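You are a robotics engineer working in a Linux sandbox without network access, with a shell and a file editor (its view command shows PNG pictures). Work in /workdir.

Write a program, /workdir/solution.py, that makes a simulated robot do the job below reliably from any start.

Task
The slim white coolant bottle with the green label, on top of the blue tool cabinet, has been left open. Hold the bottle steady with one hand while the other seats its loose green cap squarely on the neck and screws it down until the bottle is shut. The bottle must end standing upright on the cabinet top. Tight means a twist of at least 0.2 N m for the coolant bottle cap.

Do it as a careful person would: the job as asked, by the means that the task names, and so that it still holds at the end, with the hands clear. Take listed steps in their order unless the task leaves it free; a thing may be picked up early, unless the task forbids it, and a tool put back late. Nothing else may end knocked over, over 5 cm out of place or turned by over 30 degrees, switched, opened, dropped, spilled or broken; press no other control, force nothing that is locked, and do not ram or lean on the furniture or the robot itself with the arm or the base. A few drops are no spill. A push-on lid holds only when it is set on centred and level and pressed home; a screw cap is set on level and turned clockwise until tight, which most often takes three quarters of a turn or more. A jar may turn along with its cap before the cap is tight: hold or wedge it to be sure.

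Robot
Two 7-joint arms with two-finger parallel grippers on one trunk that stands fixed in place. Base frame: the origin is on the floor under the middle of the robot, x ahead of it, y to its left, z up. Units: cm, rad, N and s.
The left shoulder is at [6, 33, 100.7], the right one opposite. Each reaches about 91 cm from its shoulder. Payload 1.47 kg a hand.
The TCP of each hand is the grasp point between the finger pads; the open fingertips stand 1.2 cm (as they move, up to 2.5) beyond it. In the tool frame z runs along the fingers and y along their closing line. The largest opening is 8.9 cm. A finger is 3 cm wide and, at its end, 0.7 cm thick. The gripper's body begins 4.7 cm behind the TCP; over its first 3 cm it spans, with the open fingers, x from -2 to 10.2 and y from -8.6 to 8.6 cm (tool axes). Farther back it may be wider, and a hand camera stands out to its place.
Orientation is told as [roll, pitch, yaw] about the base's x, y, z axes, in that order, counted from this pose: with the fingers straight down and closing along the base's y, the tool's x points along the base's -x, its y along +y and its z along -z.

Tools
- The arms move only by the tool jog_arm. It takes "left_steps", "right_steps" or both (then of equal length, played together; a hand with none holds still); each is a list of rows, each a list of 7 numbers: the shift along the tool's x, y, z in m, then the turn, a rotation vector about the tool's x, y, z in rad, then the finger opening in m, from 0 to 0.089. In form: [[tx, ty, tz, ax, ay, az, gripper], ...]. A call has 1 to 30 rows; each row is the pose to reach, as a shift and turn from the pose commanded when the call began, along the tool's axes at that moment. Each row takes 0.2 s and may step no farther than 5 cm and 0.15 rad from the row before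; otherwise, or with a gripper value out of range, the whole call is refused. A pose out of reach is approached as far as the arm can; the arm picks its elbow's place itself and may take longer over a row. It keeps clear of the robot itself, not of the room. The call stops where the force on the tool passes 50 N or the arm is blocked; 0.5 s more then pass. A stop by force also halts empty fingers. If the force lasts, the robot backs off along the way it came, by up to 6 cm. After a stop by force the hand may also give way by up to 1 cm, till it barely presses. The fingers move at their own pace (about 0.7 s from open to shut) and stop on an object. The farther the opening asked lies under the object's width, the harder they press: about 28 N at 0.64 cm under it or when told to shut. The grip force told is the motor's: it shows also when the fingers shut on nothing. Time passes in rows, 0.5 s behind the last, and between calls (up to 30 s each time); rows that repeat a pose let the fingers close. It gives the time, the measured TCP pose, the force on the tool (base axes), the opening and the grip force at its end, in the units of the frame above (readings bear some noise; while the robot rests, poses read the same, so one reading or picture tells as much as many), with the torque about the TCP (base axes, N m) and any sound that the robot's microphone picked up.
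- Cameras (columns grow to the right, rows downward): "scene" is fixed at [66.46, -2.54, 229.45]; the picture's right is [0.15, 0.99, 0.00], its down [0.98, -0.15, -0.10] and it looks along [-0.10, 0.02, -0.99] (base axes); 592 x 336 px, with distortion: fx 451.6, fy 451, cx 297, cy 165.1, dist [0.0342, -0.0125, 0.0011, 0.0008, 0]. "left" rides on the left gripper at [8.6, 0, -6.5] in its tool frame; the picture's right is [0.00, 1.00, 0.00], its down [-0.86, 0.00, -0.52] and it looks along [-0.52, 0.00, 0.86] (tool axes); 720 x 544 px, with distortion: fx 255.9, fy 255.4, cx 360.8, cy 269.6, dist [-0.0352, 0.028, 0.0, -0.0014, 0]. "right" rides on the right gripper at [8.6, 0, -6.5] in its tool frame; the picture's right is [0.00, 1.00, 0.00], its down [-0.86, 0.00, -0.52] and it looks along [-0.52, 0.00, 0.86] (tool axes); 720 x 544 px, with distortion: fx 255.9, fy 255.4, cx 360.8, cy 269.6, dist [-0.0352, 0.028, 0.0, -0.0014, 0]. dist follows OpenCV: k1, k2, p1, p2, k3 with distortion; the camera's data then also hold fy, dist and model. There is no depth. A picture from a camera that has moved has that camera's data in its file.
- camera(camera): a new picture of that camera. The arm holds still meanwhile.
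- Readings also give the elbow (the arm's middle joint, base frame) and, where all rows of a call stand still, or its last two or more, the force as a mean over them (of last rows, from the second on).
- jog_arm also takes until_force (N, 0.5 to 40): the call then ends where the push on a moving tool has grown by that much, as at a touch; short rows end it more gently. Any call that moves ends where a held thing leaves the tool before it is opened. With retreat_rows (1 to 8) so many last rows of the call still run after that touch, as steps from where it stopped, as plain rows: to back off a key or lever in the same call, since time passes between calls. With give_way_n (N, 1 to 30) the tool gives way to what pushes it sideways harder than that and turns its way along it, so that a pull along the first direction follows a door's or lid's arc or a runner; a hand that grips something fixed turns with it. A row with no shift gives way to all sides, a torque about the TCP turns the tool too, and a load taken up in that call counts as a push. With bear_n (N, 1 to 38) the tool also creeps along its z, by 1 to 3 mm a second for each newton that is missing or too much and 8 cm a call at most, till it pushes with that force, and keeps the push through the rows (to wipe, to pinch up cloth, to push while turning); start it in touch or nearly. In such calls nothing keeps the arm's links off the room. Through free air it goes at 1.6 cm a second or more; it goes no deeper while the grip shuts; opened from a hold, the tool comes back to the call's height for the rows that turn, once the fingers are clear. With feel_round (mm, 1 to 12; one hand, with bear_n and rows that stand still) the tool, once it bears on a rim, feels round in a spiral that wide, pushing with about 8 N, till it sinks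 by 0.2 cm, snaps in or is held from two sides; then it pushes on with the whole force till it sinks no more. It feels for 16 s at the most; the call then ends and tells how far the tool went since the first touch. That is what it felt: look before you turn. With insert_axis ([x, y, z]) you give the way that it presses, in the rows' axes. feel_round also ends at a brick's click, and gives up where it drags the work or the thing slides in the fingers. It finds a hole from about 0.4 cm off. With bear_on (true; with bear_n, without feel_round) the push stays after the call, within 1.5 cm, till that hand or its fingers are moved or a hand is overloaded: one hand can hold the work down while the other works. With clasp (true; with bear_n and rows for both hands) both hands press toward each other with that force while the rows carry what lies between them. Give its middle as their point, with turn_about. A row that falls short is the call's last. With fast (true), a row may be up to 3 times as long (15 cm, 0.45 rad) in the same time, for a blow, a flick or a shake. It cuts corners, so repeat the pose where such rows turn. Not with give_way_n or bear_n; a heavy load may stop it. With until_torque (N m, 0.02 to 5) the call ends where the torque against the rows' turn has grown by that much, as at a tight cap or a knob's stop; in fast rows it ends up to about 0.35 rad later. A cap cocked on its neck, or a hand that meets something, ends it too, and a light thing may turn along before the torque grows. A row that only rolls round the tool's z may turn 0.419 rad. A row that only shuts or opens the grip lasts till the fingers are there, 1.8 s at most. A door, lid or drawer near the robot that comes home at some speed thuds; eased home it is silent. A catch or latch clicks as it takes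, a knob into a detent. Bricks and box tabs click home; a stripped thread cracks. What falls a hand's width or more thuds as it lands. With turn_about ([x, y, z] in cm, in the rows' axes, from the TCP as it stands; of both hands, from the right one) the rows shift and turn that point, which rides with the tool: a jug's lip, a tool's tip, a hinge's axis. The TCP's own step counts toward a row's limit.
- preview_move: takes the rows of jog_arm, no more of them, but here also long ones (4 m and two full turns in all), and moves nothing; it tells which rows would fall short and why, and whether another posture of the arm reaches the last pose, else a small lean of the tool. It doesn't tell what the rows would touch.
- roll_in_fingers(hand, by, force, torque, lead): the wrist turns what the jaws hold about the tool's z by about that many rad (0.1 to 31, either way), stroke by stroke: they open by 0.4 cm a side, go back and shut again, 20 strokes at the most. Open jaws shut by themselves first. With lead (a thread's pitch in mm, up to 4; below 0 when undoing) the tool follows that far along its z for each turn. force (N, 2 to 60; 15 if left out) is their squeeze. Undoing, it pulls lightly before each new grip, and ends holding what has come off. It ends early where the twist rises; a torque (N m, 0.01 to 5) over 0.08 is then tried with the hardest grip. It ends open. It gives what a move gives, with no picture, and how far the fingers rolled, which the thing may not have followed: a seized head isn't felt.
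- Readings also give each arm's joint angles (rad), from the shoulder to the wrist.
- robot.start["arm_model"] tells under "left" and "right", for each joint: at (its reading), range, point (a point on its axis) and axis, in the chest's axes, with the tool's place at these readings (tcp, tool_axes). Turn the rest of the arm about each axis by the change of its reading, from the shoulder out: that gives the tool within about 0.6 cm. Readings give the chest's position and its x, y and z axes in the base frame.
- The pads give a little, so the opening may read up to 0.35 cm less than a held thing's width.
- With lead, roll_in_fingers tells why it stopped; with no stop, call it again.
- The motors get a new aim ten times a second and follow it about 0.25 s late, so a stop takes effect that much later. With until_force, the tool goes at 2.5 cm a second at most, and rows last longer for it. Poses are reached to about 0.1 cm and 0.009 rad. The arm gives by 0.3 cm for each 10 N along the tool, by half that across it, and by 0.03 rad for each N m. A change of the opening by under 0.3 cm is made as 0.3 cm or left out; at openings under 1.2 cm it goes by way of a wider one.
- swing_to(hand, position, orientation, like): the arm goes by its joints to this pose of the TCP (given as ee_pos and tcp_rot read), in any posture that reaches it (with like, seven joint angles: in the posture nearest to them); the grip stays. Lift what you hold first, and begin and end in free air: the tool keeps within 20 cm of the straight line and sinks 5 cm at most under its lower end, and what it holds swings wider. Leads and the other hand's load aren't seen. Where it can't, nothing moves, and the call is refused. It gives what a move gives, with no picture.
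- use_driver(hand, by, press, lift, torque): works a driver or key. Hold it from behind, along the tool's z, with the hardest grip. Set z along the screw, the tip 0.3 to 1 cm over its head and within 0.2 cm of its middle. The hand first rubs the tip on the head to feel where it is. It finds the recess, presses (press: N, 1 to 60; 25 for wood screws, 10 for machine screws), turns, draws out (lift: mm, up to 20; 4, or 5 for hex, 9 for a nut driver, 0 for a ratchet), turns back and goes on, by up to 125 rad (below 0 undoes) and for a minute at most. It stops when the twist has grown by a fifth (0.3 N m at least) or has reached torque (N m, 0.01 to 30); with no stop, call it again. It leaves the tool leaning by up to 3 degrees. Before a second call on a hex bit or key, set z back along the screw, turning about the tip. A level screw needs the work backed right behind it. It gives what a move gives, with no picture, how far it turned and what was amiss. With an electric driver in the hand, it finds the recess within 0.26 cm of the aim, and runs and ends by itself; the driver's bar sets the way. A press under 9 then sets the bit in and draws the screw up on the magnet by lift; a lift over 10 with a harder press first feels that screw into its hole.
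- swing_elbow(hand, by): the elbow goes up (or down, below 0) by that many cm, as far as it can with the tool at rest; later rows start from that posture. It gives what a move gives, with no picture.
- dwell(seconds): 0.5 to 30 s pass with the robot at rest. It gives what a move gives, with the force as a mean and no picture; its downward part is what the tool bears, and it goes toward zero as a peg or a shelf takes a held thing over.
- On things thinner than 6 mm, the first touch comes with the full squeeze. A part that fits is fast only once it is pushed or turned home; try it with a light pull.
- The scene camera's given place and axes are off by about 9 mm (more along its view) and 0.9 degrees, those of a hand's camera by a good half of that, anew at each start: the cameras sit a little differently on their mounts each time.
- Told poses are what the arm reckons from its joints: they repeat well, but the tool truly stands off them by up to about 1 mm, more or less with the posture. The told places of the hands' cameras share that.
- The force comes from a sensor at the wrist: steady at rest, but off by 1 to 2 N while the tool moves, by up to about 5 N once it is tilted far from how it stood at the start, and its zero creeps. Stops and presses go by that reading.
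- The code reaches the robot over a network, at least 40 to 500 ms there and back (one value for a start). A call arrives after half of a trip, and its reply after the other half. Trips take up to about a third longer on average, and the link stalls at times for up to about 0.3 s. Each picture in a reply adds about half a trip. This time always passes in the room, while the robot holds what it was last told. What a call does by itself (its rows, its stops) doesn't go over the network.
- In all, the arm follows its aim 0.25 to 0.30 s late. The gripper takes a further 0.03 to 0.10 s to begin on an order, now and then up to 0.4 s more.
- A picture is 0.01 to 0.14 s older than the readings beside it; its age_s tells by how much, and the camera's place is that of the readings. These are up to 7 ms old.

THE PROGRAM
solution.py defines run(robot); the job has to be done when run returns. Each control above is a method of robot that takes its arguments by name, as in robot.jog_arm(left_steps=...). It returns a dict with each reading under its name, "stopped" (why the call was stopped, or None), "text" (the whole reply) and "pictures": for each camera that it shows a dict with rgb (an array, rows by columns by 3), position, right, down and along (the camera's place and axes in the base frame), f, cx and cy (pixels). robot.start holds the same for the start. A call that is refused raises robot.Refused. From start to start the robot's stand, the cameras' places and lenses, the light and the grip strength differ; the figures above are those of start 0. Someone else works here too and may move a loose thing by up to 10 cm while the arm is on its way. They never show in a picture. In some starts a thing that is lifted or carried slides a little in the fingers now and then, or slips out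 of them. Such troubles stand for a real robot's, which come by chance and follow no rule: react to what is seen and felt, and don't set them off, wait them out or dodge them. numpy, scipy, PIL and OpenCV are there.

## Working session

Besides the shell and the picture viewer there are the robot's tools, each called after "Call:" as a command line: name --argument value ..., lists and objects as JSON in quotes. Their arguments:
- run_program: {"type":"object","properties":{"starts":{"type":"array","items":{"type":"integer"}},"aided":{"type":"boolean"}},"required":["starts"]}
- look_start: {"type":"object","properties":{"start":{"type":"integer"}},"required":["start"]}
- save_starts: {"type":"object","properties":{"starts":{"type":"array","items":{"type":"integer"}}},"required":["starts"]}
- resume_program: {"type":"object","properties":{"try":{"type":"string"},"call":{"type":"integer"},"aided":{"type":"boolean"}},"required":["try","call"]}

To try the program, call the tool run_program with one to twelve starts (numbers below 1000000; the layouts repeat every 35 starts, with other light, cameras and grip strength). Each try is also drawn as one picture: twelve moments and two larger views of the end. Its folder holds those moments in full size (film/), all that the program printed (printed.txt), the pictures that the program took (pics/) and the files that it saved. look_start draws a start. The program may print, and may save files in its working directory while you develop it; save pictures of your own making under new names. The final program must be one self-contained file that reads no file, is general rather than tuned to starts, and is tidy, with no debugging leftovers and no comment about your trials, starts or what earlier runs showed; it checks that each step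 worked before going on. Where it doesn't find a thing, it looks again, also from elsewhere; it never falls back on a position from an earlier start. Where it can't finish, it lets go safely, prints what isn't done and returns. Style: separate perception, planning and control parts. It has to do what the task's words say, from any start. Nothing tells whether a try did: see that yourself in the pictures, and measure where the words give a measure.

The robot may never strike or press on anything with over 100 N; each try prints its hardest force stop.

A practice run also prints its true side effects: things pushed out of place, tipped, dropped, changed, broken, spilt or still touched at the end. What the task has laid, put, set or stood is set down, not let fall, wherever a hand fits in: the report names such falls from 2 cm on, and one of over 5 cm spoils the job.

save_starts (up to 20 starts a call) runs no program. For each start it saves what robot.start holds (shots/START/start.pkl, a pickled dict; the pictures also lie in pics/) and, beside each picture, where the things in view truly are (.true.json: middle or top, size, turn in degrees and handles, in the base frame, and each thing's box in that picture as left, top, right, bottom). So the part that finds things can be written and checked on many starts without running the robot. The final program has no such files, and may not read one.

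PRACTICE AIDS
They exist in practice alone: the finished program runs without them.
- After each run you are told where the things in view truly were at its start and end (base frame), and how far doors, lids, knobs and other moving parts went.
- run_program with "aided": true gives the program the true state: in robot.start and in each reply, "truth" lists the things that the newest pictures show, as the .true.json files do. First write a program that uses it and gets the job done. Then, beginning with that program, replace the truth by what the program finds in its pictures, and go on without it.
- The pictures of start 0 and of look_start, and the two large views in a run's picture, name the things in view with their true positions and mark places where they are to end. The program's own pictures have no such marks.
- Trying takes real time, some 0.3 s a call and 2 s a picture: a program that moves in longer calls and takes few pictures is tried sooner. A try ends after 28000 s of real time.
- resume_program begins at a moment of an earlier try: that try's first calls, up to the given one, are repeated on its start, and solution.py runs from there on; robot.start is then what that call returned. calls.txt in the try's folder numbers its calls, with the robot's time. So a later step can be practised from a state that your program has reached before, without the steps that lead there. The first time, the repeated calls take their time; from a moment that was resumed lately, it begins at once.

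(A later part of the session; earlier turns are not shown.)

View /workdir/dev/scenes0.png

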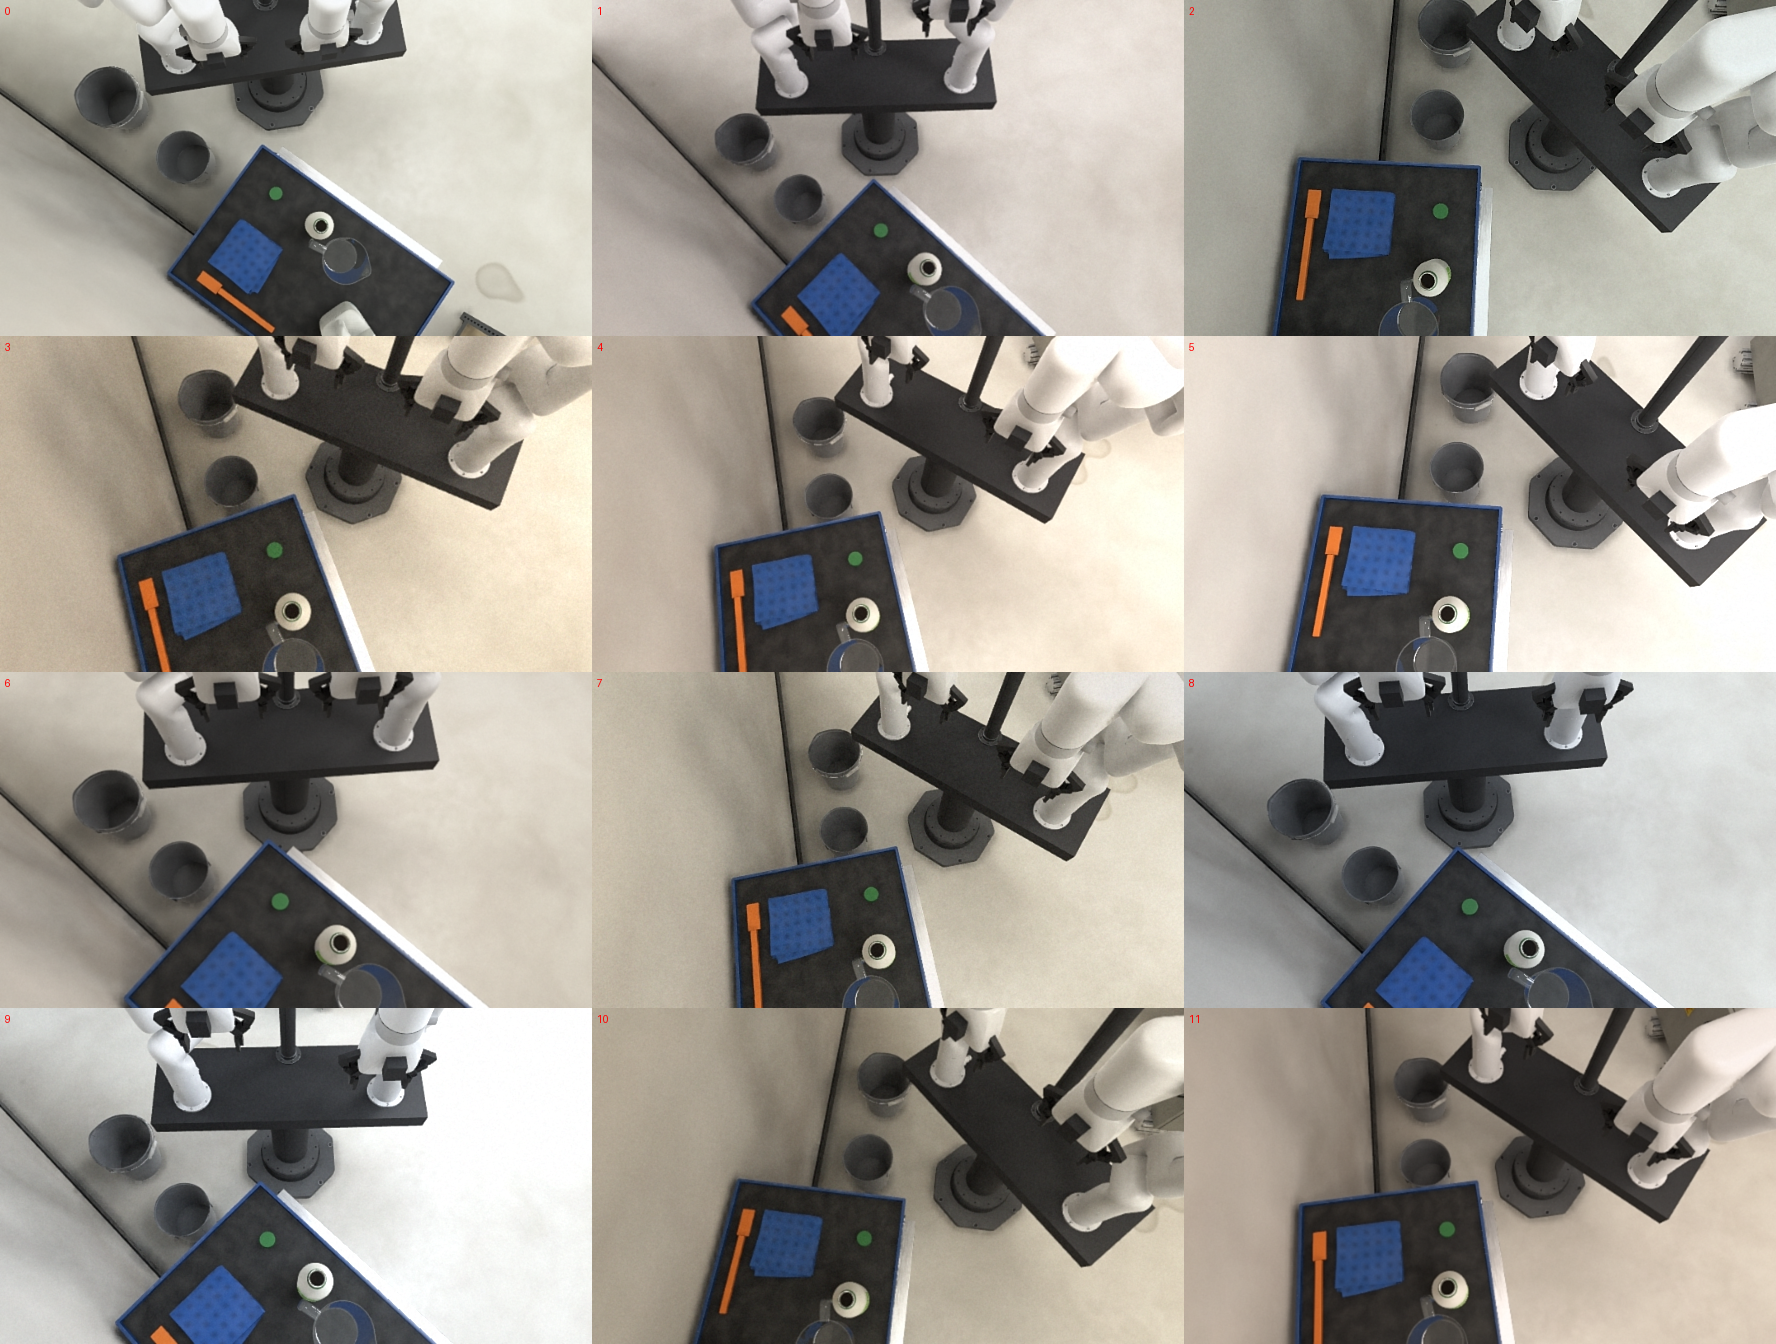

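View /workdir/dev/scenes1.png

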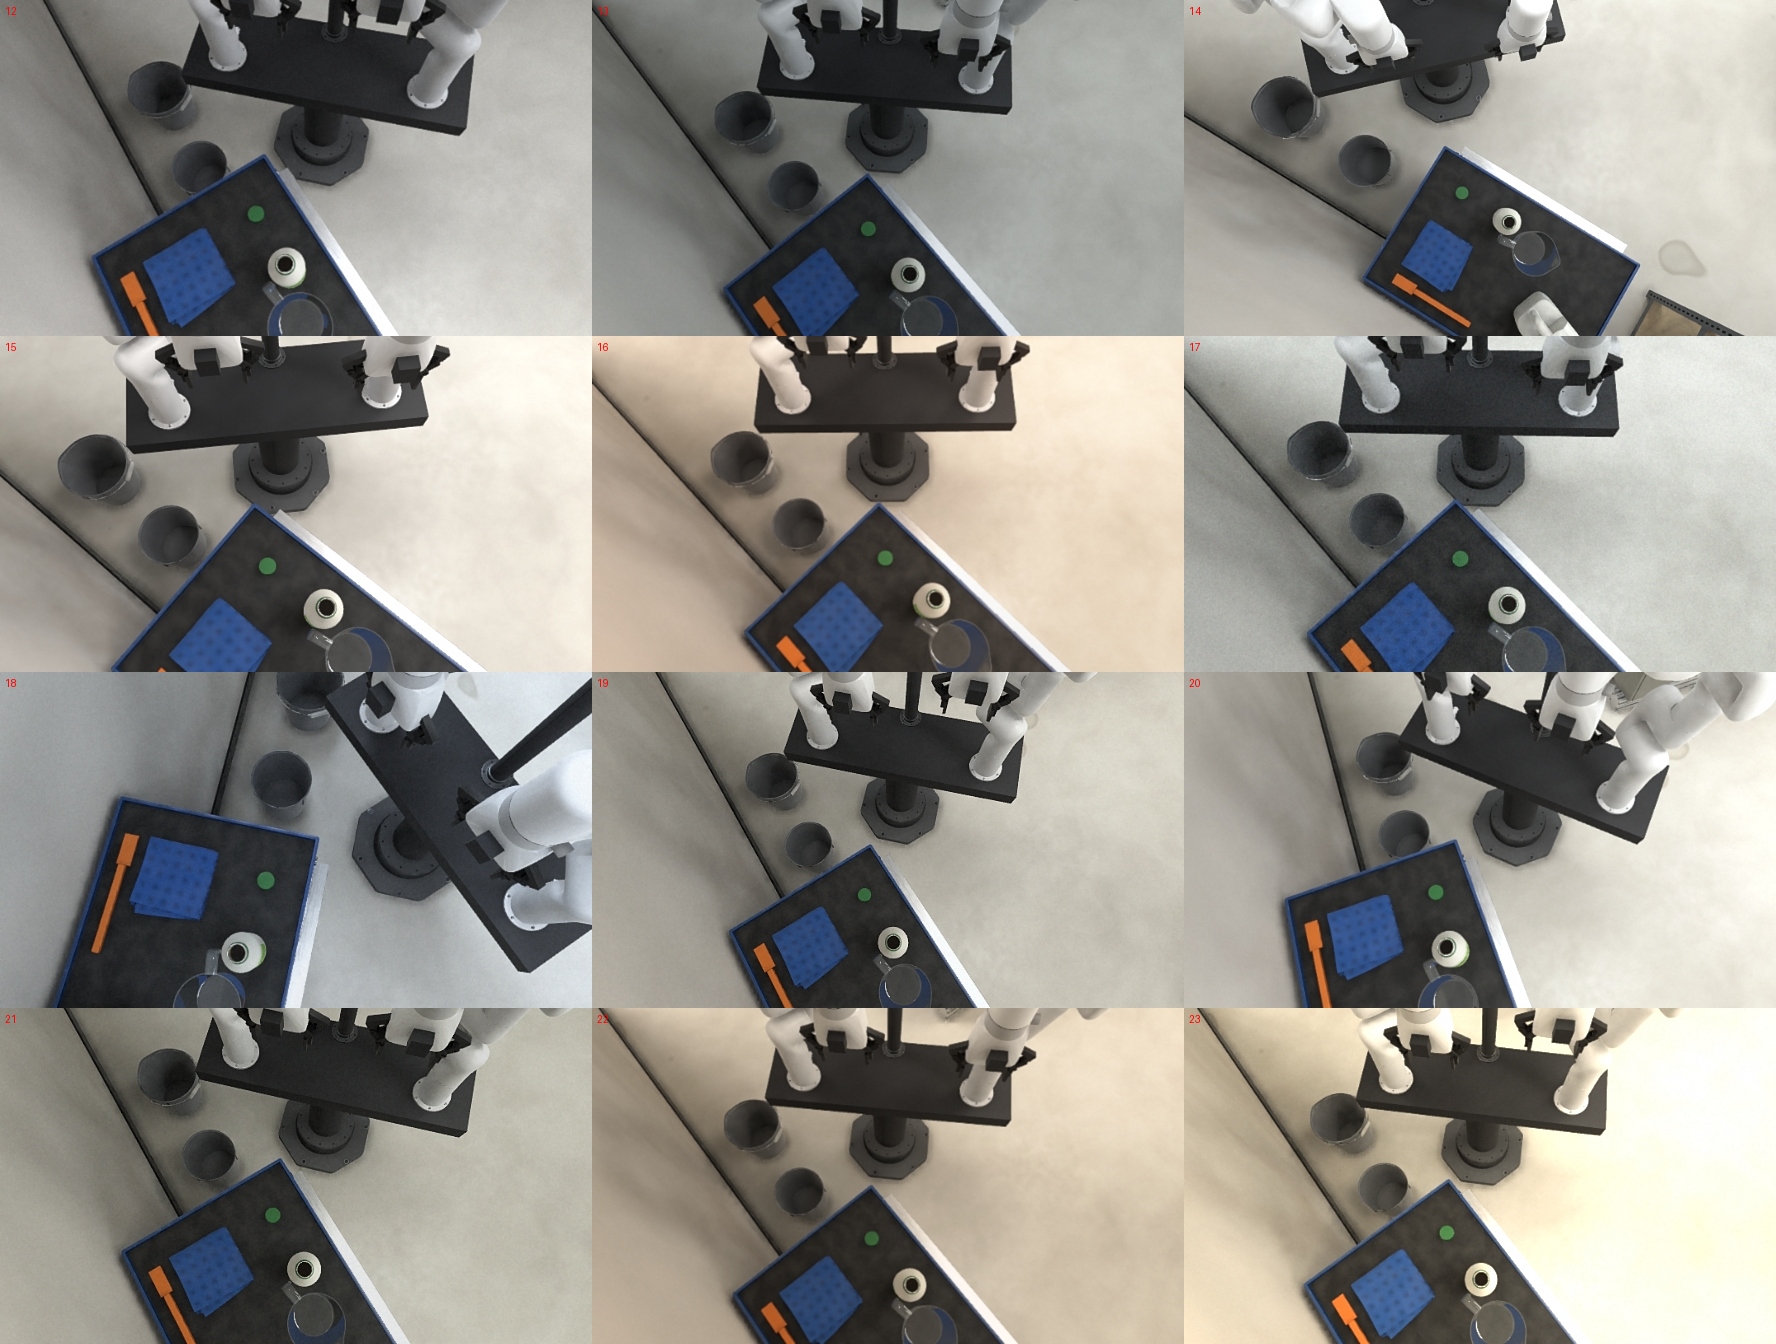

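View /workdir/dev/scenes2.png

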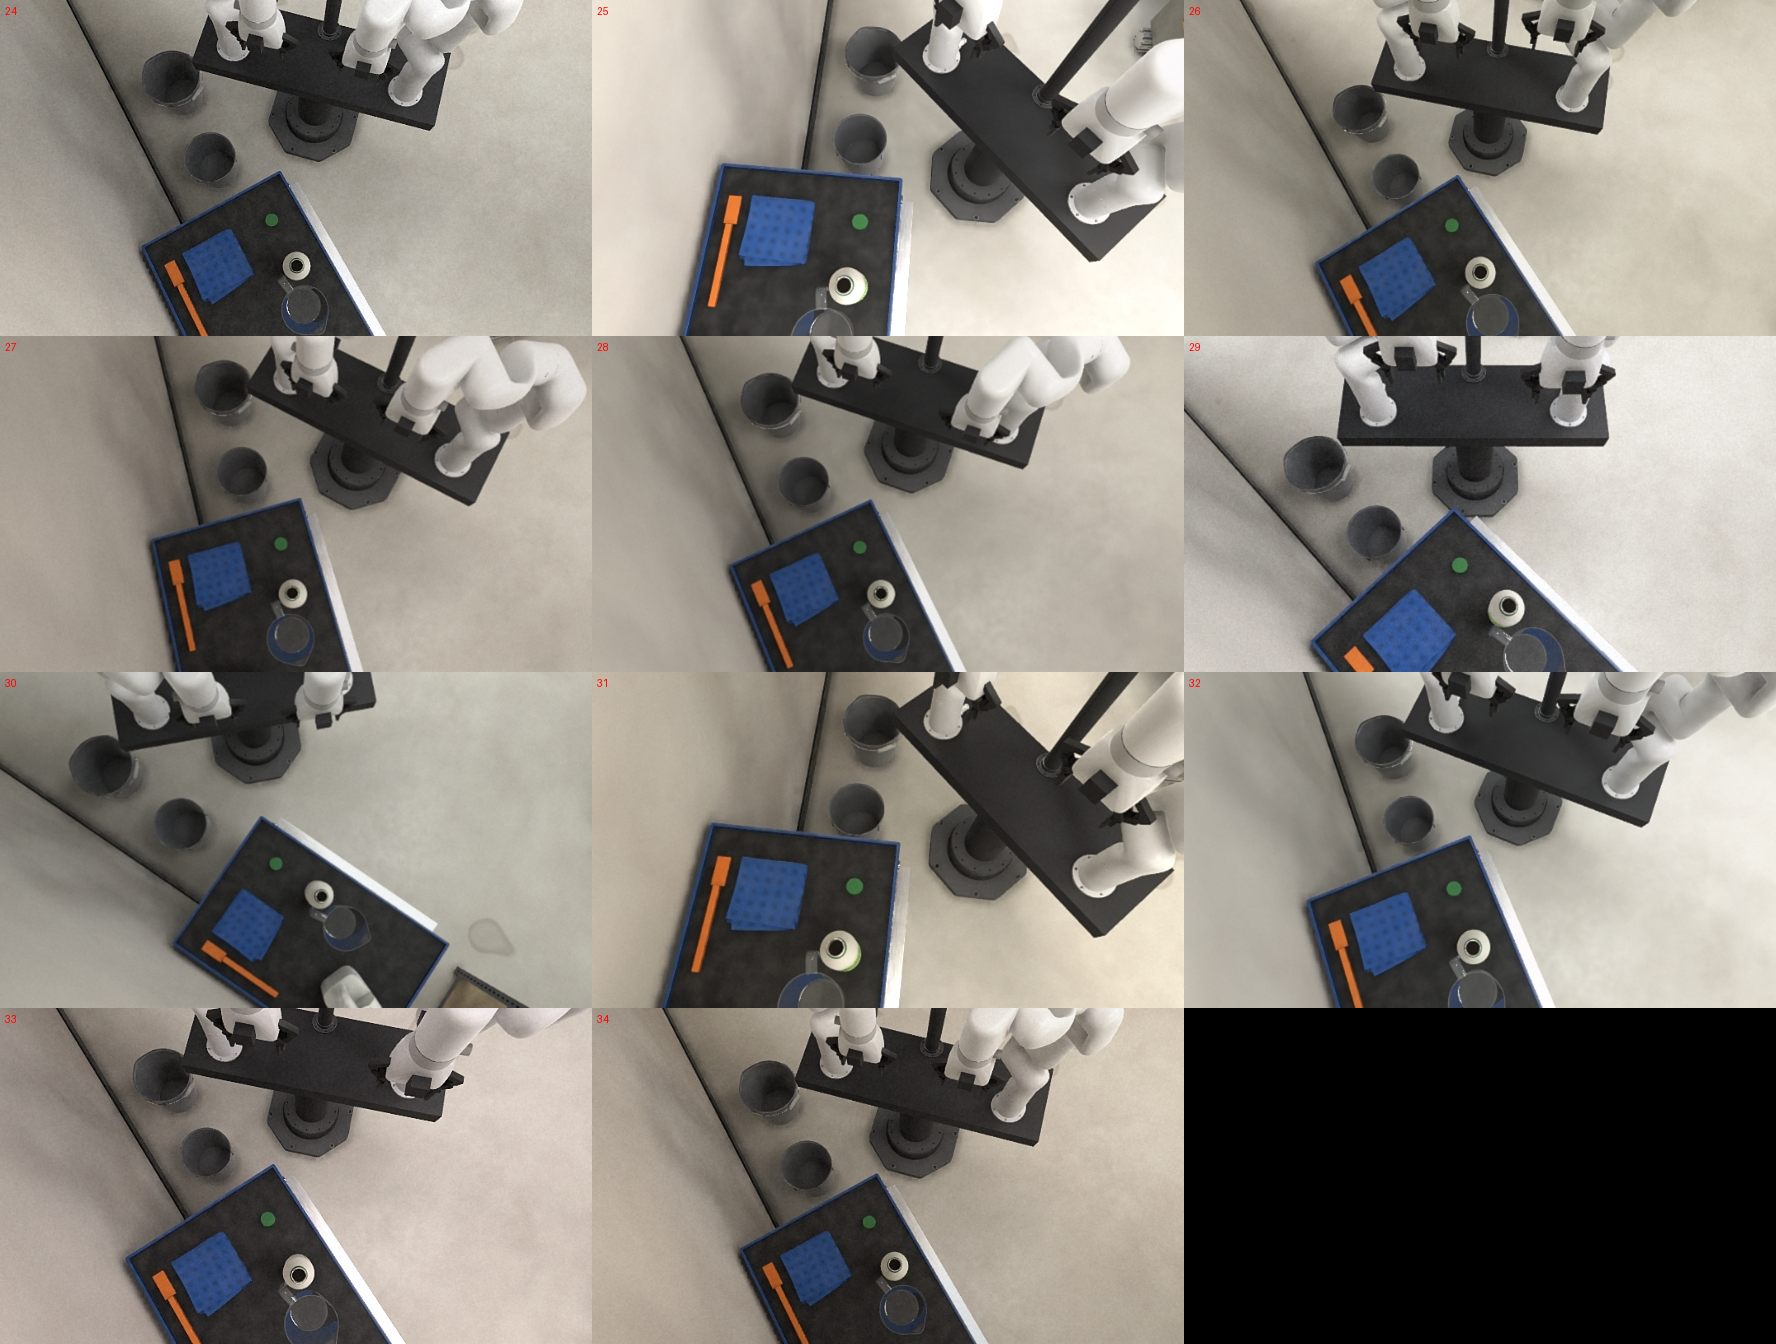

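```bash
cd /workdir; cat > dev/kin.py <<'EOF'
import numpy as np
from scipy.spatial.transform import Rotation as Rot
R0=np.diag([-1.,1.,-1.])
def rot(v): return Rot.from_rotvec(v).as_matrix()
class Arm:
    def __init__(s,start,hand):
        m=start['arm_model'][hand]
        s.at=np.array(m['at']); s.rng=np.array(m['range'])
        s.pt=np.array(m['point'])+start['chest position']; s.ax=np.array(m['axis']); s.ax/=np.linalg.norm(s.ax,axis=1)[:,None]
        s.tcp=np.array(m['tcp'])+start['chest position']; s.R=np.array(m['tool_axes']).T
    def fk(s,q):
        R=np.eye(3);t=np.zeros(3);P=[];A=[]
        for i in range(7):
            p=R@s.pt[i]+t;a=R@s.ax[i];P.append(p);A.append(a)
            Q=rot(a*(q[i]-s.at[i]));R=Q@R;t=Q@(t-p)+p
        return R@s.tcp+t,R@s.R,np.array(P),np.array(A)
    def ik(s,p,R,q,n=200):
        q=np.array(q,float)
        for _ in range(n):
            pp,RR,P,A=s.fk(q)
            e=np.r_[p-pp,20*Rot.from_matrix(R@RR.T).as_rotvec()]
            if np.linalg.norm(e)<0.02:break
            J=np.vstack([np.cross(A,pp-P).T,20*A.T])
            dq=J.T@np.linalg.solve(J@J.T+2*np.eye(6),e)
            dq*=min(1,0.2/np.abs(dq).max())
            q=np.clip(q+dq,s.rng[:,0]+.03,s.rng[:,1]-.03)
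        return q,np.linalg.norm(e)
def tool(az,tilt):
    """fingers lean by tilt from straight down toward azimuth az, camera on far/top side"""
    h=np.array([np.cos(az),np.sin(az),0]);u=np.array([0,0,1.])
    z=h*np.sin(tilt)-u*np.cos(tilt);x=h*np.cos(tilt)+u*np.sin(tilt)
    return np.column_stack([x,np.cross(z,x),z])
EOF
cat > dev/reach.py <<'EOF'
import pickle,sys;sys.path.insert(0,'dev')
from kin import *
np.set_printoptions(precision=2,suppress=True,linewidth=150)
d=pickle.load(open('shots/0/start.pkl','rb'))
r=Arm(d,'right');l=Arm(d,'left')
for name,p in [('cap near',[60.1,-6.4,99]),('cap far',[67.2,.7,99]),('neck near',[70.9,4.1,118]),('neck mid',[74.4,7.6,118]),('neck far',[78,11.2,118]),('neck at cap place far',[67.2,.7,118])]:
    p=np.array(p,float)
    for hn,a in [('right',r),('left',l)]:
        az=np.arctan2(*(p-a.pt[0])[1::-1]);out=[]
        for t in [0,15,30,45,60,75]:
            ok=[]
            q0=a.at.copy();q0[6]+=np.pi
            for da in range(-90,91,10):
                q,e=a.ik(p,tool(az+np.radians(da),np.radians(t)),q0)
                w=np.linalg.norm(a.fk(q)[2][4]-a.pt[0])
                if e<.05 and w<63.5: ok.append(da)
            out.append((t,(min(ok),max(ok)) if ok else None))
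        print(name,hn,round(np.degrees(az)),out)
for p in [[70.9,4.1,104],[78,11.2,104],[86,6,104],[60,-6,104]]:
  for az in [-45,-30,-15]:
    q0=l.at.copy();q0[6]+=np.pi
    q,e=l.ik(np.array(p,float),tool(np.radians(az),np.radians(85)),q0)
    print(p,az,q,round(e,2),l.fk(q)[2][[3,4]].ravel())
EOF
python3 dev/reach.py
python3 -c "
import pickle
from PIL import Image
W=Image.new('RGB',(1500,750))
for i,(s,c,b) in enumerate([(0,'left',(250,300,450,540)),(12,'left',(230,300,430,540))]):
    d=pickle.load(open(f'shots/{s}/start.pkl','rb'))
    W.paste(Image.fromarray(d['pictures'][c]['rgb']).crop(b).resize((600,720),Image.BICUBIC),(600*i,0))
d=pickle.load(open(f'shots/18/start.pkl','rb'))
W.paste(Image.fromarray(d['pictures']['scene']['rgb']).crop((200,180,300,336)).resize((300,468),Image.BICUBIC),(1200,0))
W.save('dev/z.png')"
```

```text
cap near right 26 [(0, (-90, 90)), (15, (-90, 90)), (30, (-90, 90)), (45, (-90, 90)), (60, (-90, 90)), (75, (-90, 90))]
cap near left -36 [(0, None), (15, (-80, 80)), (30, (-80, 80)), (45, (-80, 80)), (60, (-80, 80)), (75, (-80, 80))]
cap far right 29 [(0, None), (15, (-60, 60)), (30, (-70, 70)), (45, (-70, 70)), (60, (-80, 80)), (75, (-80, 80))]
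cap far left -28 [(0, None), (15, (-60, 70)), (30, (-70, 70)), (45, (-80, 80)), (60, (-80, 80)), (75, (-80, 80))]
neck near right 30 [(0, None), (15, None), (30, None), (45, (-30, 30)), (60, (-50, 50)), (75, (-60, 60))]
neck near left -24 [(0, None), (15, None), (30, (-10, 20)), (45, (-50, 50)), (60, (-60, 60)), (75, (-60, 60))]
neck mid right 31 [(0, None), (15, None), (30, None), (45, None), (60, (-30, 30)), (75, (-40, 40))]
neck mid left -20 [(0, None), (15, None), (30, None), (45, (-40, 40)), (60, (-50, 50)), (75, (-60, 60))]
neck far right 32 [(0, None), (15, None), (30, None), (45, None), (60, None), (75, (-20, 20))]
neck far left -17 [(0, None), (15, None), (30, None), (45, (-30, 30)), (60, (-50, 50)), (75, (-50, 50))]
neck at cap place far right 29 [(0, None), (15, None), (30, (-30, 20)), (45, (-50, 50)), (60, (-60, 60)), (75, (-70, 70))]
neck at cap place far left -28 [(0, None), (15, None), (30, (-30, 30)), (45, (-50, 50)), (60, (-60, 60)), (75, (-70, 70))]
[70.9, 4.1, 104] -45 [ 2.54 -1.02 -1.98  1.95 -0.47 -0.54 -0.57] 0.0 [ 30.13  43.82 114.36  50.23  19.    99.77]
[70.9, 4.1, 104] -30 [ 0.33  0.57  0.02  1.96 -0.23 -0.89  0.12] 0.0 [ 25.23  26.37 122.43  49.5   17.52  98.65]
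[70.9, 4.1, 104] -15 [ 0.16  0.35  0.32  1.86 -2.76  0.59  2.73] 0.0 [ 20.2   29.04 126.56  48.53  13.27 113.07]
[78, 11.2, 104] -45 [ 2.4  -1.32 -1.67  1.77 -0.01 -0.23 -1.31] 0.01 [ 30.63  48.32 107.37  55.29  23.51 104.22]
[78, 11.2, 104] -30 [ 0.43  0.77 -0.44  1.65 -0.55 -0.92  0.65] 0.01 [ 28.64  25.13 118.36  58.53  27.71 100.11]
[78, 11.2, 104] -15 [-0.24  0.55  0.64  1.65 -2.96  0.49  2.67] 0.0 [ 25.18  34.54 123.4   55.71  20.75 112.89]
[86, 6, 104] -45 [ 0.33  0.85 -0.16  1.12  2.09  0.67 -2.11] 0.02 [ 30.35  25.49 116.1   64.23  18.53 110.03]
[86, 6, 104] -30 [-0.07  1.07  0.59  1.21 -0.48 -0.46 -0.11] 0.0 [ 33.99  32.09 110.8   63.71  17.88  98.64]
[86, 6, 104] -15 [ 0.78  1.2  -1.1   1.22 -0.23 -0.56  1.18] 0.0 [ 29.29  16.41 109.01  63.82  19.2  103.25]
[60, -6, 104] -45 [ 0.54  0.48 -0.05  2.13 -0.35 -0.98  0.2 ] 0.0 [ 21.71  23.83 124.26  43.22  12.91  98.74]
[60, -6, 104] -30 [-1.48 -1.14  1.68  2.16 -0.18 -0.95  1.24] 0.0 [  8.76   5.71 112.26  42.11  12.62 103.68]
[60, -6, 104] -15 [ 0.28  0.24  0.48  2.05 -2.41  0.8   2.5 ] 0.0 [ 16.4   27.4  128.02  37.94   4.61 112.22]
```

View /workdir/dev/z.png

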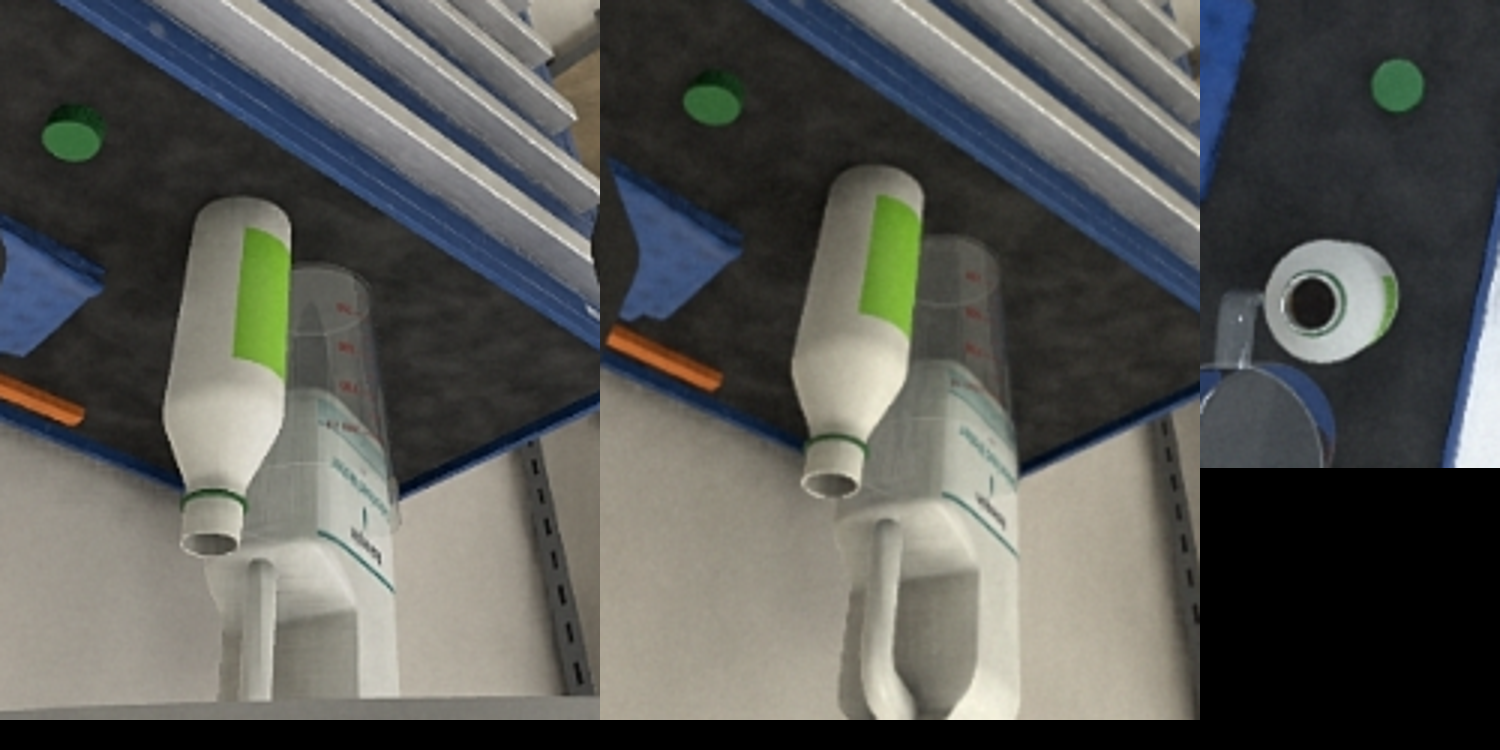

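```bash
cd /workdir; cat > dev/base.py <<'EOF'
def pose(r,h):
    return np.array(r[h+'_ee_pos'],float), Rot.from_euler('xyz',r[h+'_tcp_rot']).as_matrix()@R0
def rpy(R): return Rot.from_matrix(R@R0.T).as_euler('xyz').tolist()
class Ctl:
    def __init__(s,robot):
        s.robot=robot;s.r=robot.start;s.g={'left':.089,'right':.089}
        s.cmd={h:pose(s.r,h) for h in s.g}
    def show(s,tag,hs=('left','right')):
        r=s.r
        print(f"[{r['clock']:.1f}] {tag} stop={r['stopped']}",[ (k,v) for k,v in r.items() if k not in('text','pictures','truth','stopped','clock','arm_model') and not k.startswith(('left_','right_','chest'))] or '')
        for h in hs: print('   ',h,r[h+'_ee_pos'],r[h+'_tcp_rot'],'F',r[h+'_wrist_force'],'M',r[h+'_moment'],'gap',r[h+'_finger_gap'],r[h+'_gripper_force'],'q',np.round(r[h+'_joint angles'],2).tolist())
    def go(s,h,p=None,R=None,g=None,step=3.,astep=.12,hold=0,tag='',**kw):
        p0,Ra=s.cmd[h]
        p=p0 if p is None else np.array(p,float);R=Ra if R is None else R
        if g is not None:s.g[h]=g
        t=Ra.T@(p-p0);a=Rot.from_matrix(Ra.T@R).as_rotvec()
        n=max(1,int(np.ceil(max(np.linalg.norm(t)/step,np.linalg.norm(a)/astep))))
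        if n+hold>30:
            s.go(h,(p+p0)/2,Ra@rot(a/2),g,step,astep,tag=tag,**kw)
            return s.go(h,p,R,g,step,astep,hold,tag=tag,**kw)
        rows=[[*(t*min(k,n)/n/100),*(a*min(k,n)/n),s.g[h]] for k in range(1,n+1+hold)]
        s.r=s.robot.jog_arm(**{h+'_steps':[[float(x) for x in w] for w in rows]},**kw)
        s.cmd[h]=pose(s.r,h) if s.r['stopped'] else (p,R)
        s.show(tag,(h,));return s.r
    def swing(s,h,p,R,like=None):
        kw={} if like is None else {'like':[float(x) for x in like]}
        s.r=s.robot.swing_to(hand=h,position=[float(x) for x in p],orientation=rpy(R),**kw)
        s.cmd[h]=pose(s.r,h);s.show('swing',(h,));return s.r
    def pic(s,c):
        s.r=s.robot.camera(camera=c);return s.r['pictures'][c]
def truth(r):
    return {t['name']:np.array(t['centre']) for t in r.get('truth',[])}
EOF
cat > dev/e1.py <<'EOF'
def run(robot):
    c=Ctl(robot);T=truth(robot.start);print(robot.start.get('truth'))
    b=T['coolant bottle'];cap=T['coolant bottle cap']
    Rr=tool(np.radians(28),np.radians(38));Rl=tool(np.radians(-38),np.radians(87))
    ar=Arm(robot.start,'right');al=Arm(robot.start,'left')
    q0=ar.at.copy();q0[6]+=np.pi
    p=cap+[0,0,22]-8*Rr[:,2]
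    q,e=ar.ik(p,Rr,q0);print(q,e)
    r=c.swing('right',p,Rr,q);print(r['text'],list(r['pictures']))
    c.pic('right');print(c.r['text'],c.r.get('truth'))
    p=b-16*Rl[:,2]
    q,e=al.ik(p,Rl,[.4,.6,0,1.9,-.3,-.9,.2]);print(q,e)
    c.swing('left',p+[0,0,10],Rl,q);c.pic('left')
    r=c.go('left',p);print(r['text'],list(r['pictures']))
    c.pic('left');c.pic('scene')
    c.go('right',cap+[0,0,8]);c.pic('right');c.pic('left')
    c.go('right',cap+[0,0,4],g=.055);c.pic('right');c.pic('scene')
    c.go('right',cap+[0,0,14],g=.089)
    c.go('right',cap+[-8,0,14],tool(np.radians(90),np.radians(80)));c.pic('right');c.pic('scene')
    c.go('left',p+[-4,4,0],tool(np.radians(-90),np.radians(87)));c.pic('left');c.pic('right')
    print(c.r.get('truth'))
EOF
cat dev/kin.py dev/base.py dev/e1.py > solution.py
```

```text
(no output)
```

Call:
run_program --starts '[0]' --aided true

```text
start 0: the program ran to its end; ended at 23 s after 20 calls; force stops 0; side effects: none; picture: runs/003_start0/film.png
truly, at the start (base frame, cm): coolant bottle middle [70.9, 4.1, 105.9], turned 135.0 degrees; coolant bottle cap middle [60.1, -6.4, 96.8], turned 135.0 degrees
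truly, at the end (base frame, cm): coolant bottle middle [70.9, 4.1, 105.9], turned 135.0 degrees; coolant bottle cap middle [60.1, -6.4, 96.8], turned 135.0 degrees; measuring jug middle [79.9, 7.8, 103.2], turned -125.0 degrees; folded cleaning cloth middle [76.7, -17.3, 97.0], turned 135.0 degrees; top tool cabinet drawer middle [78.0, 6.9, 86.3], slid to 0.0 (shut 0.0, open 37.5); second tool cabinet drawer middle [78.0, 6.9, 75.5], slid to 0.0 (shut 0.0, open 37.5); mixing paddle middle [88.7, -22.3, 96.6], turned -135.0 degrees
truly, parts that move: top tool cabinet drawer slides from 0 (shut) to 375 (open) mm: 0 at the start, 0 to 0 on the way, 0 at the end; second tool cabinet drawer slides from 0 (shut) to 375 (open) mm: 0 at the start, 0 to 0 on the way, 0 at the end; third tool cabinet drawer slides from 0 (shut) to 375 (open) mm: 0 at the start, 0 to 0 on the way, 0 at the end

left joints allow a turn about the tool's z of: [3.142, -5.411]
chest position: [0.01, -0.01, 100.69]
chest axes: [[1.0, 0.0, 0.0], [0.0, 1.0, 0.0], [0.0, 0.0, 1.0]] []
[12.4]  stop=None [("right joints allow a turn about the tool's z of", [3.142, -2.967])]
    right [60.07, -6.34, 104.8] [0.002, 0.665, -2.653] F [0.7, -0.1, 1.0] M [-0.03, 0.16, 0.05] gap 8.89 0.0 q [0.65, 0.01, -0.19, 2.08, 0.05, 0.38, -0.07]
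[14.4]  stop=None [("right joints allow a turn about the tool's z of", [3.142, -2.967])]
    right [60.06, -6.33, 100.78] [0.004, 0.663, -2.653] F [0.2, 0.2, 0.9] M [-0.08, 0.09, 0.0] gap 5.47 0.0 q [0.64, 0.06, -0.18, 2.15, 0.09, 0.27, -0.1]
[16.5]  stop=None [("right joints allow a turn about the tool's z of", [2.967, -2.967])]
    right [60.03, -6.38, 110.73] [0.004, 0.663, -2.653] F [0.5, 0.3, 0.4] M [-0.06, 0.09, 0.0] gap 8.89 0.1 q [0.63, -0.04, -0.18, 1.96, 0.02, 0.55, -0.05]
[19.6]  stop=None [("right joints allow a turn about the tool's z of", [5.061, -0.873])]
    right [52.05, -6.35, 110.79] [-0.016, 1.396, -1.583] F [1.5, -0.3, 0.9] M [-0.22, 0.02, 0.21] gap 8.89 0.0 q [0.83, 0.05, -0.78, 2.07, 1.48, 1.46, -2.1]
[22.6]  stop=None [("left joints allow a turn about the tool's z of", [2.094, -5.236])]
    left [54.24, 17.84, 106.73] [-0.07, 1.517, 1.503] F [-0.1, -1.4, 1.6] M [0.33, 0.09, 0.07] gap 8.89 0.0 q [1.78, -1.62, -1.41, 2.13, -0.18, 0.83, -1.3]
[{'name': 'coolant bottle', 'centre': [70.9, 4.1, 105.9], 'size': [7.2, 7.2, 19.8], 'yaw': 135.0, 'tilt': 0, 'foot_top_z': [96.0, 115.8]}, {'name': 'coolant bottle cap', 'centre': [60.1, -6.4, 96.8], 'size': [3.8, 3.8, 1.6], 'yaw': 135.0, 'tilt': 0, 'foot_top_z': [96.0, 97.6]}, {'name': 'measuring jug', 'centre': [79.9, 7.8, 103.2], 'size': [17.3, 12.0, 14.5], 'yaw': -125.0, 'tilt': 0, 'foot_top_z': [96.0, 110.5], 'handles': [[75.3, 1.2, 104.0]]}, {'name': 'folded cleaning cloth', 'centre': [76.7, -17.3, 97.0], 'size': [16.1, 16.8, 2.0], 'yaw': 135.0, 'tilt': 0, 'foot_top_z': [95.9, 98.1]}, {'name': 'top tool cabinet drawer', 'centre': [78.0, 6.9, 86.3], 'handles': [[66.7, 18.2, 91.2]], 'moves': 'slides', 'axis': [-0.71, 0.71, 0.0], 'now': 0.0, 'shut_open': [0.0, 37.5]}, {'name': 'second tool cabinet drawer', 'centre':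 [78.0, 6.9, 75.5], 'handles': [[66.7, 18.2, 80.4]], 'moves': 'slides', 'axis': [-0.71, 0.71, 0.0], 'now': 0.0, 'shut_open': [0.0, 37.5]}, {'name': 'mixing paddle', 'centre': [88.7, -22.3, 96.6], 'size': [26.0, 3.2, 1.2], 'yaw': -135.0, 'tilt': 0, 'foot_top_z': [96.0, 97.2]}]
```

```bash
cd /workdir; ls runs/003_start0 runs/003_start0/pics runs/003_start0/film | tr '\n' ' '; cat runs/003_start0/calls.txt | cut -c1-150; head -c 3500 runs/003_start0/printed.txt
```

```text
runs/003_start0: calls.txt film film.png pics printed.txt solution.py  runs/003_start0/film: 00_0s.png 01_0s.png 02_8s.png 03_8s.png 04_10s.png 05_10s.png 06_15s.png 07_15s.png 08_20s.png 09_20s.png 10_23s.png 11_23s.png  runs/003_start0/pics: 000_left.json 000_left.png 000_right.json 000_right.png 000_scene.json 000_scene.png 002_right.json 002_right.png 005_left.json 005_left.png 007_left.json 007_left.png 008_scene.json 008_scene.png 010_right.json 010_right.png 011_left.json 011_left.png 013_right.json 013_right.png 014_scene.json 014_scene.png 017_right.json 017_right.png 018_scene.json 018_scene.png 020_left.json 020_left.png 021_right.json 021_right.png 1 3.6 s swing_to
2 3.8 s camera
3 7.7 s swing_to
4 7.9 s camera
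5 9.7 s jog_arm
6 9.9 s camera
7 10.2 s camera
8 12.4 s jog_arm
9 12.6 s camera
10 12.9 s camera
11 14.4 s jog_arm
12 14.6 s camera
13 14.8 s camera
14 16.5 s jog_arm
15 19.6 s jog_arm
16 19.8 s camera
17 20.1 s camera
18 22.6 s jog_arm
19 22.7 s camera
20 23.0 s camera
[{'name': 'coolant bottle', 'centre': [70.9, 4.1, 105.9], 'size': [7.2, 7.2, 19.8], 'yaw': 135.0, 'tilt': 0, 'foot_top_z': [96.0, 115.8]}, {'name': 'coolant bottle cap', 'centre': [60.1, -6.4, 96.8], 'size': [3.8, 3.8, 1.6], 'yaw': 135.0, 'tilt': 0, 'foot_top_z': [96.0, 97.6]}]
[ 0.75077085 -0.17258993 -0.26796455  1.68722178 -0.04234118  0.95735085
 -0.00528609] 0.0045056521868664075
[3.6] swing stop=None 
    right [55.77, -8.75, 125.13] [0.002, 0.663, -2.654] F [0.3, 0.2, 0.6] M [-0.08, 0.08, 0.0] gap 8.89 0.0 q [0.67, -0.17, -0.2, 1.69, -0.03, 0.96, -0.02]
clock: 3.6
left_ee_pos: [30.26, 10.49, 126.86]
left_tcp_rot: [0.002, 0.0, 0.0]
left_wrist_force: [-0.1, -0.2, 0.2]
left_moment: [0.02, -0.02, 0.01]
left_finger_gap: 8.89
left_gripper_force: 0.0
left_joint angles: [0.693, -0.262, 0.04, 1.407, 0.01, 1.997, -2.405]
left_elbow: [3.88, 34.41, 130.4]
right_ee_pos: [55.77, -8.75, 125.13]
right_tcp_rot: [0.002, 0.663, -2.654]
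right_wrist_force: [0.3, 0.2, 0.6]
right_moment: [-0.08, 0.08, 0.0]
right_finger_gap: 8.89
right_gripper_force: 0.0
right_joint angles: [0.674, -0.169, -0.201, 1.686, -0.026, 0.956, -0.016]
right_elbow: [6.81, -33.68, 130.4]
chest position: [0.01, -0.01, 100.69]
chest axes: [[1.0, 0.0, 0.0], [0.0, 1.0, 0.0], [0.0, 0.0, 1.0]] []
taken [{'name': 'coolant bottle', 'centre': [70.9, 4.1, 105.9], 'size': [7.2, 7.2, 19.8], 'yaw': 135.0, 'tilt': 0, 'foot_top_z': [96.0, 115.8]}, {'name': 'coolant bottle cap', 'centre': [60.1, -6.4, 96.8], 'size': [3.8, 3.8, 1.6], 'yaw': 135.0, 'tilt': 0, 'foot_top_z': [96.0, 97.6]}, {'name': 'folded cleaning cloth', 'centre': [76.7, -17.3, 97.0], 'size': [16.1, 16.8, 2.0], 'yaw': 135.0, 'tilt': 0, 'foot_top_z': [95.9, 98.1]}, {'name': 'measuring jug', 'centre': [79.9, 7.8, 103.2], 'size': [17.3, 12.0, 14.5], 'yaw': -125.0, 'tilt': 0, 'foot_top_z': [96.0, 110.5], 'handles': [[75.3, 1.2, 104.0]]}]
[ 0.17062748  0.23256269 -0.11918332  2.44921007 -0.67292492 -1.16152661
  0.30372269] 0.017844870512041328
[7.7] swing stop=None 
    left [58.31, 14.01, 116.73] [0.007, 1.52, 2.487] F [0.1, -2.4, 2.8] M [0.41, 0.46, 0.34] gap 8.89 0.0 q [1.8, -0.9, -1.2, 2.49, 0.23, -0.56, -1.01]
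[9.7]  stop=None [("left joints allow a turn about the tool's z of", [3.142, -5.411])]
    left [58.26, 13.83, 106.73] [0.002, 1.518, 2.482] F [0.3, -2.4, 3.0] M [0.43, 0.49, 0.31] gap 8.89 0.1 q [1.98, -1.09, -1.5, 2.58, -0.01, -0.77, -1.08]
clock: 9.7
left_ee_pos: [58.26, 13.83, 106.73]
left_tcp_rot: [0.002, 1.518, 2.482]
left_wrist_force: [0.3, -2.4, 3.0]
left_moment: [0.43, 0.49, 0.31]
left_finger_gap: 8.89
left_gripper_force: 0.1
left_joint angles: [1.979, -1.091, -1.504, 2.585, -0.007, -0.766, -1.084]
left_elbow: [21.1, 54.6, 114.62]
right_ee_pos: [55.76, -8.75, 125.13]
right_tcp_rot: [0.003, 0.665, -2.653]
right_wrist_force: [0.3, 0.3, 0.6]
right_moment: [-0.08, 0.08, -0.01]
right_finger_gap: 8.89
right_gripper_force: 0.1
right_joint angles: [0.675, -0.169, -0.201, 1.688, -0.026, 0.956, -0.016]
right_elbow: [6.72, -33.81, 130.39]
left joints allow a turn about the tool's z of: [3.142, -5.411]
chest position: [0.01, -0.01, 100.69]
chest axes: [[1.0, 0.0, 0.0], [0.0, 1.0, 0.0], [0.0, 0.0, 1.0]] []
[12.4]  stop=None [("right joints allow a turn about the tool's z of", [3.142, -2.967])]
    right [60.07, -6.34, 104.8] [0.002, 0.665, -2.653] F [0.7, -0.1, 1.0] M [-0.03, 0.16, 0.05] gap 8.89 0.0 q [0.65, 0.01, -0.19, 2.08, 0.05, 0.38, -0.07]
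[14.4]  stop=None [("right joints allow a turn about the tool's z of", [3.142, -2.
```

View /workdir/runs/003_start0/film.png

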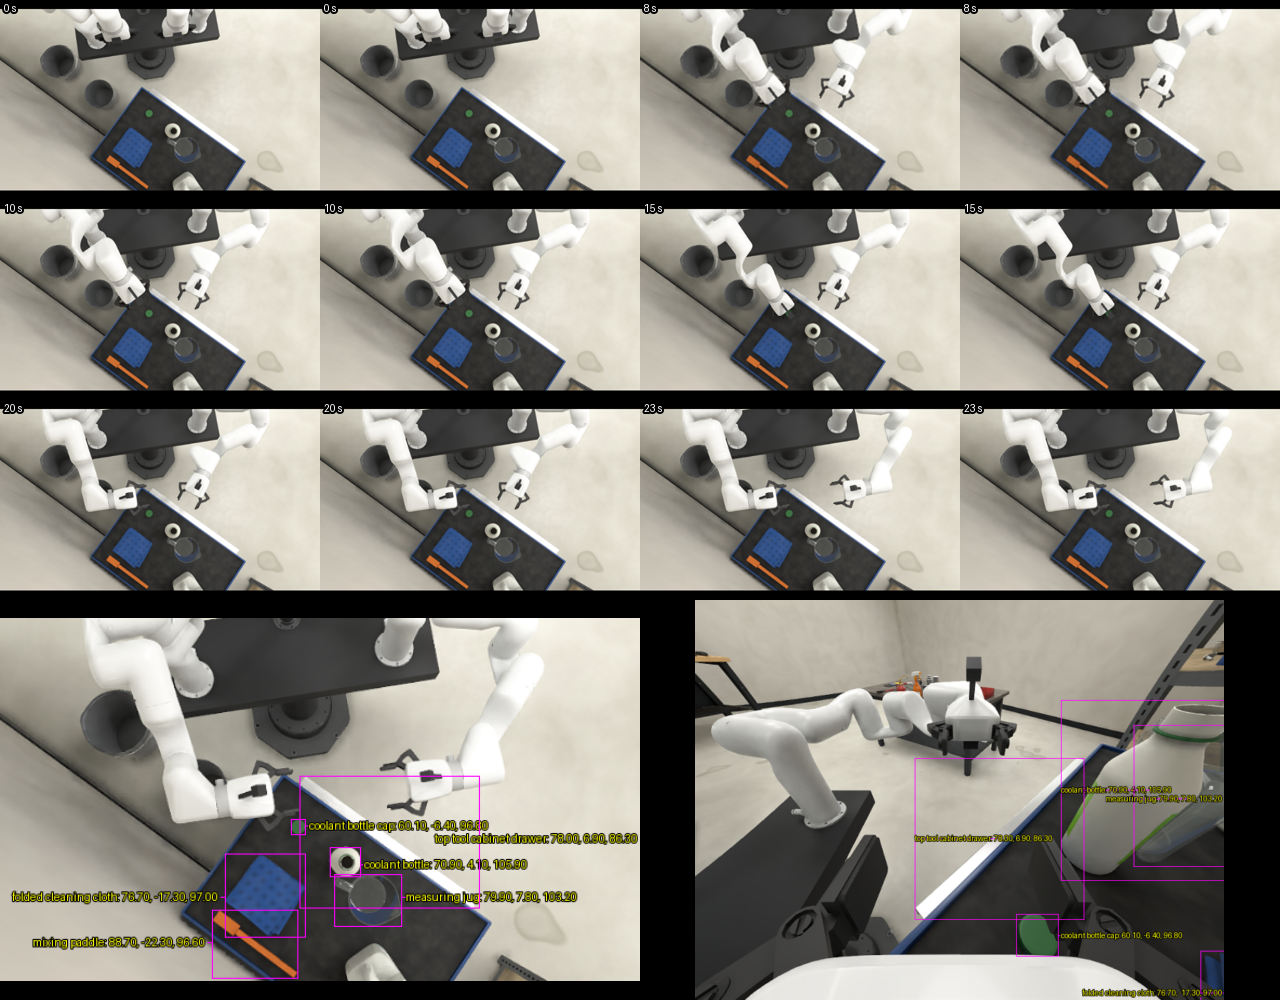

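```bash
cd /workdir; cat > dev/mont.py <<'EOF'
import sys,glob
from PIL import Image,ImageDraw
def mont(files,out,cols=3,scale=1.0,crop=None):
    ims=[Image.open(f).convert('RGB') for f in files]
    if crop: ims=[i.crop(crop) for i in ims]
    w=int(max(i.width for i in ims)*scale);h=int(max(i.height for i in ims)*scale)
    W=Image.new('RGB',(w*cols,h*((len(ims)+cols-1)//cols)))
    for k,(i,f) in enumerate(zip(ims,files)):
        i=i.resize((int(i.width*scale),int(i.height*scale)),Image.BICUBIC);ImageDraw.Draw(i).text((4,4),'/'.join(f.replace('/pics','').split('/')[-2:]),fill=(255,0,0))
        W.paste(i,((k%cols)*w,(k//cols)*h))
    W.save(out)
if __name__=='__main__':
    mont(sys.argv[3:],'dev/m.png',int(sys.argv[1]),float(sys.argv[2]))
EOF
P=runs/003_start0/pics; python3 dev/mont.py 3 0.85 $P/002_right.png $P/010_right.png $P/013_right.png $P/007_left.png $P/011_left.png $P/020_left.png
```

```text
(no output)
```

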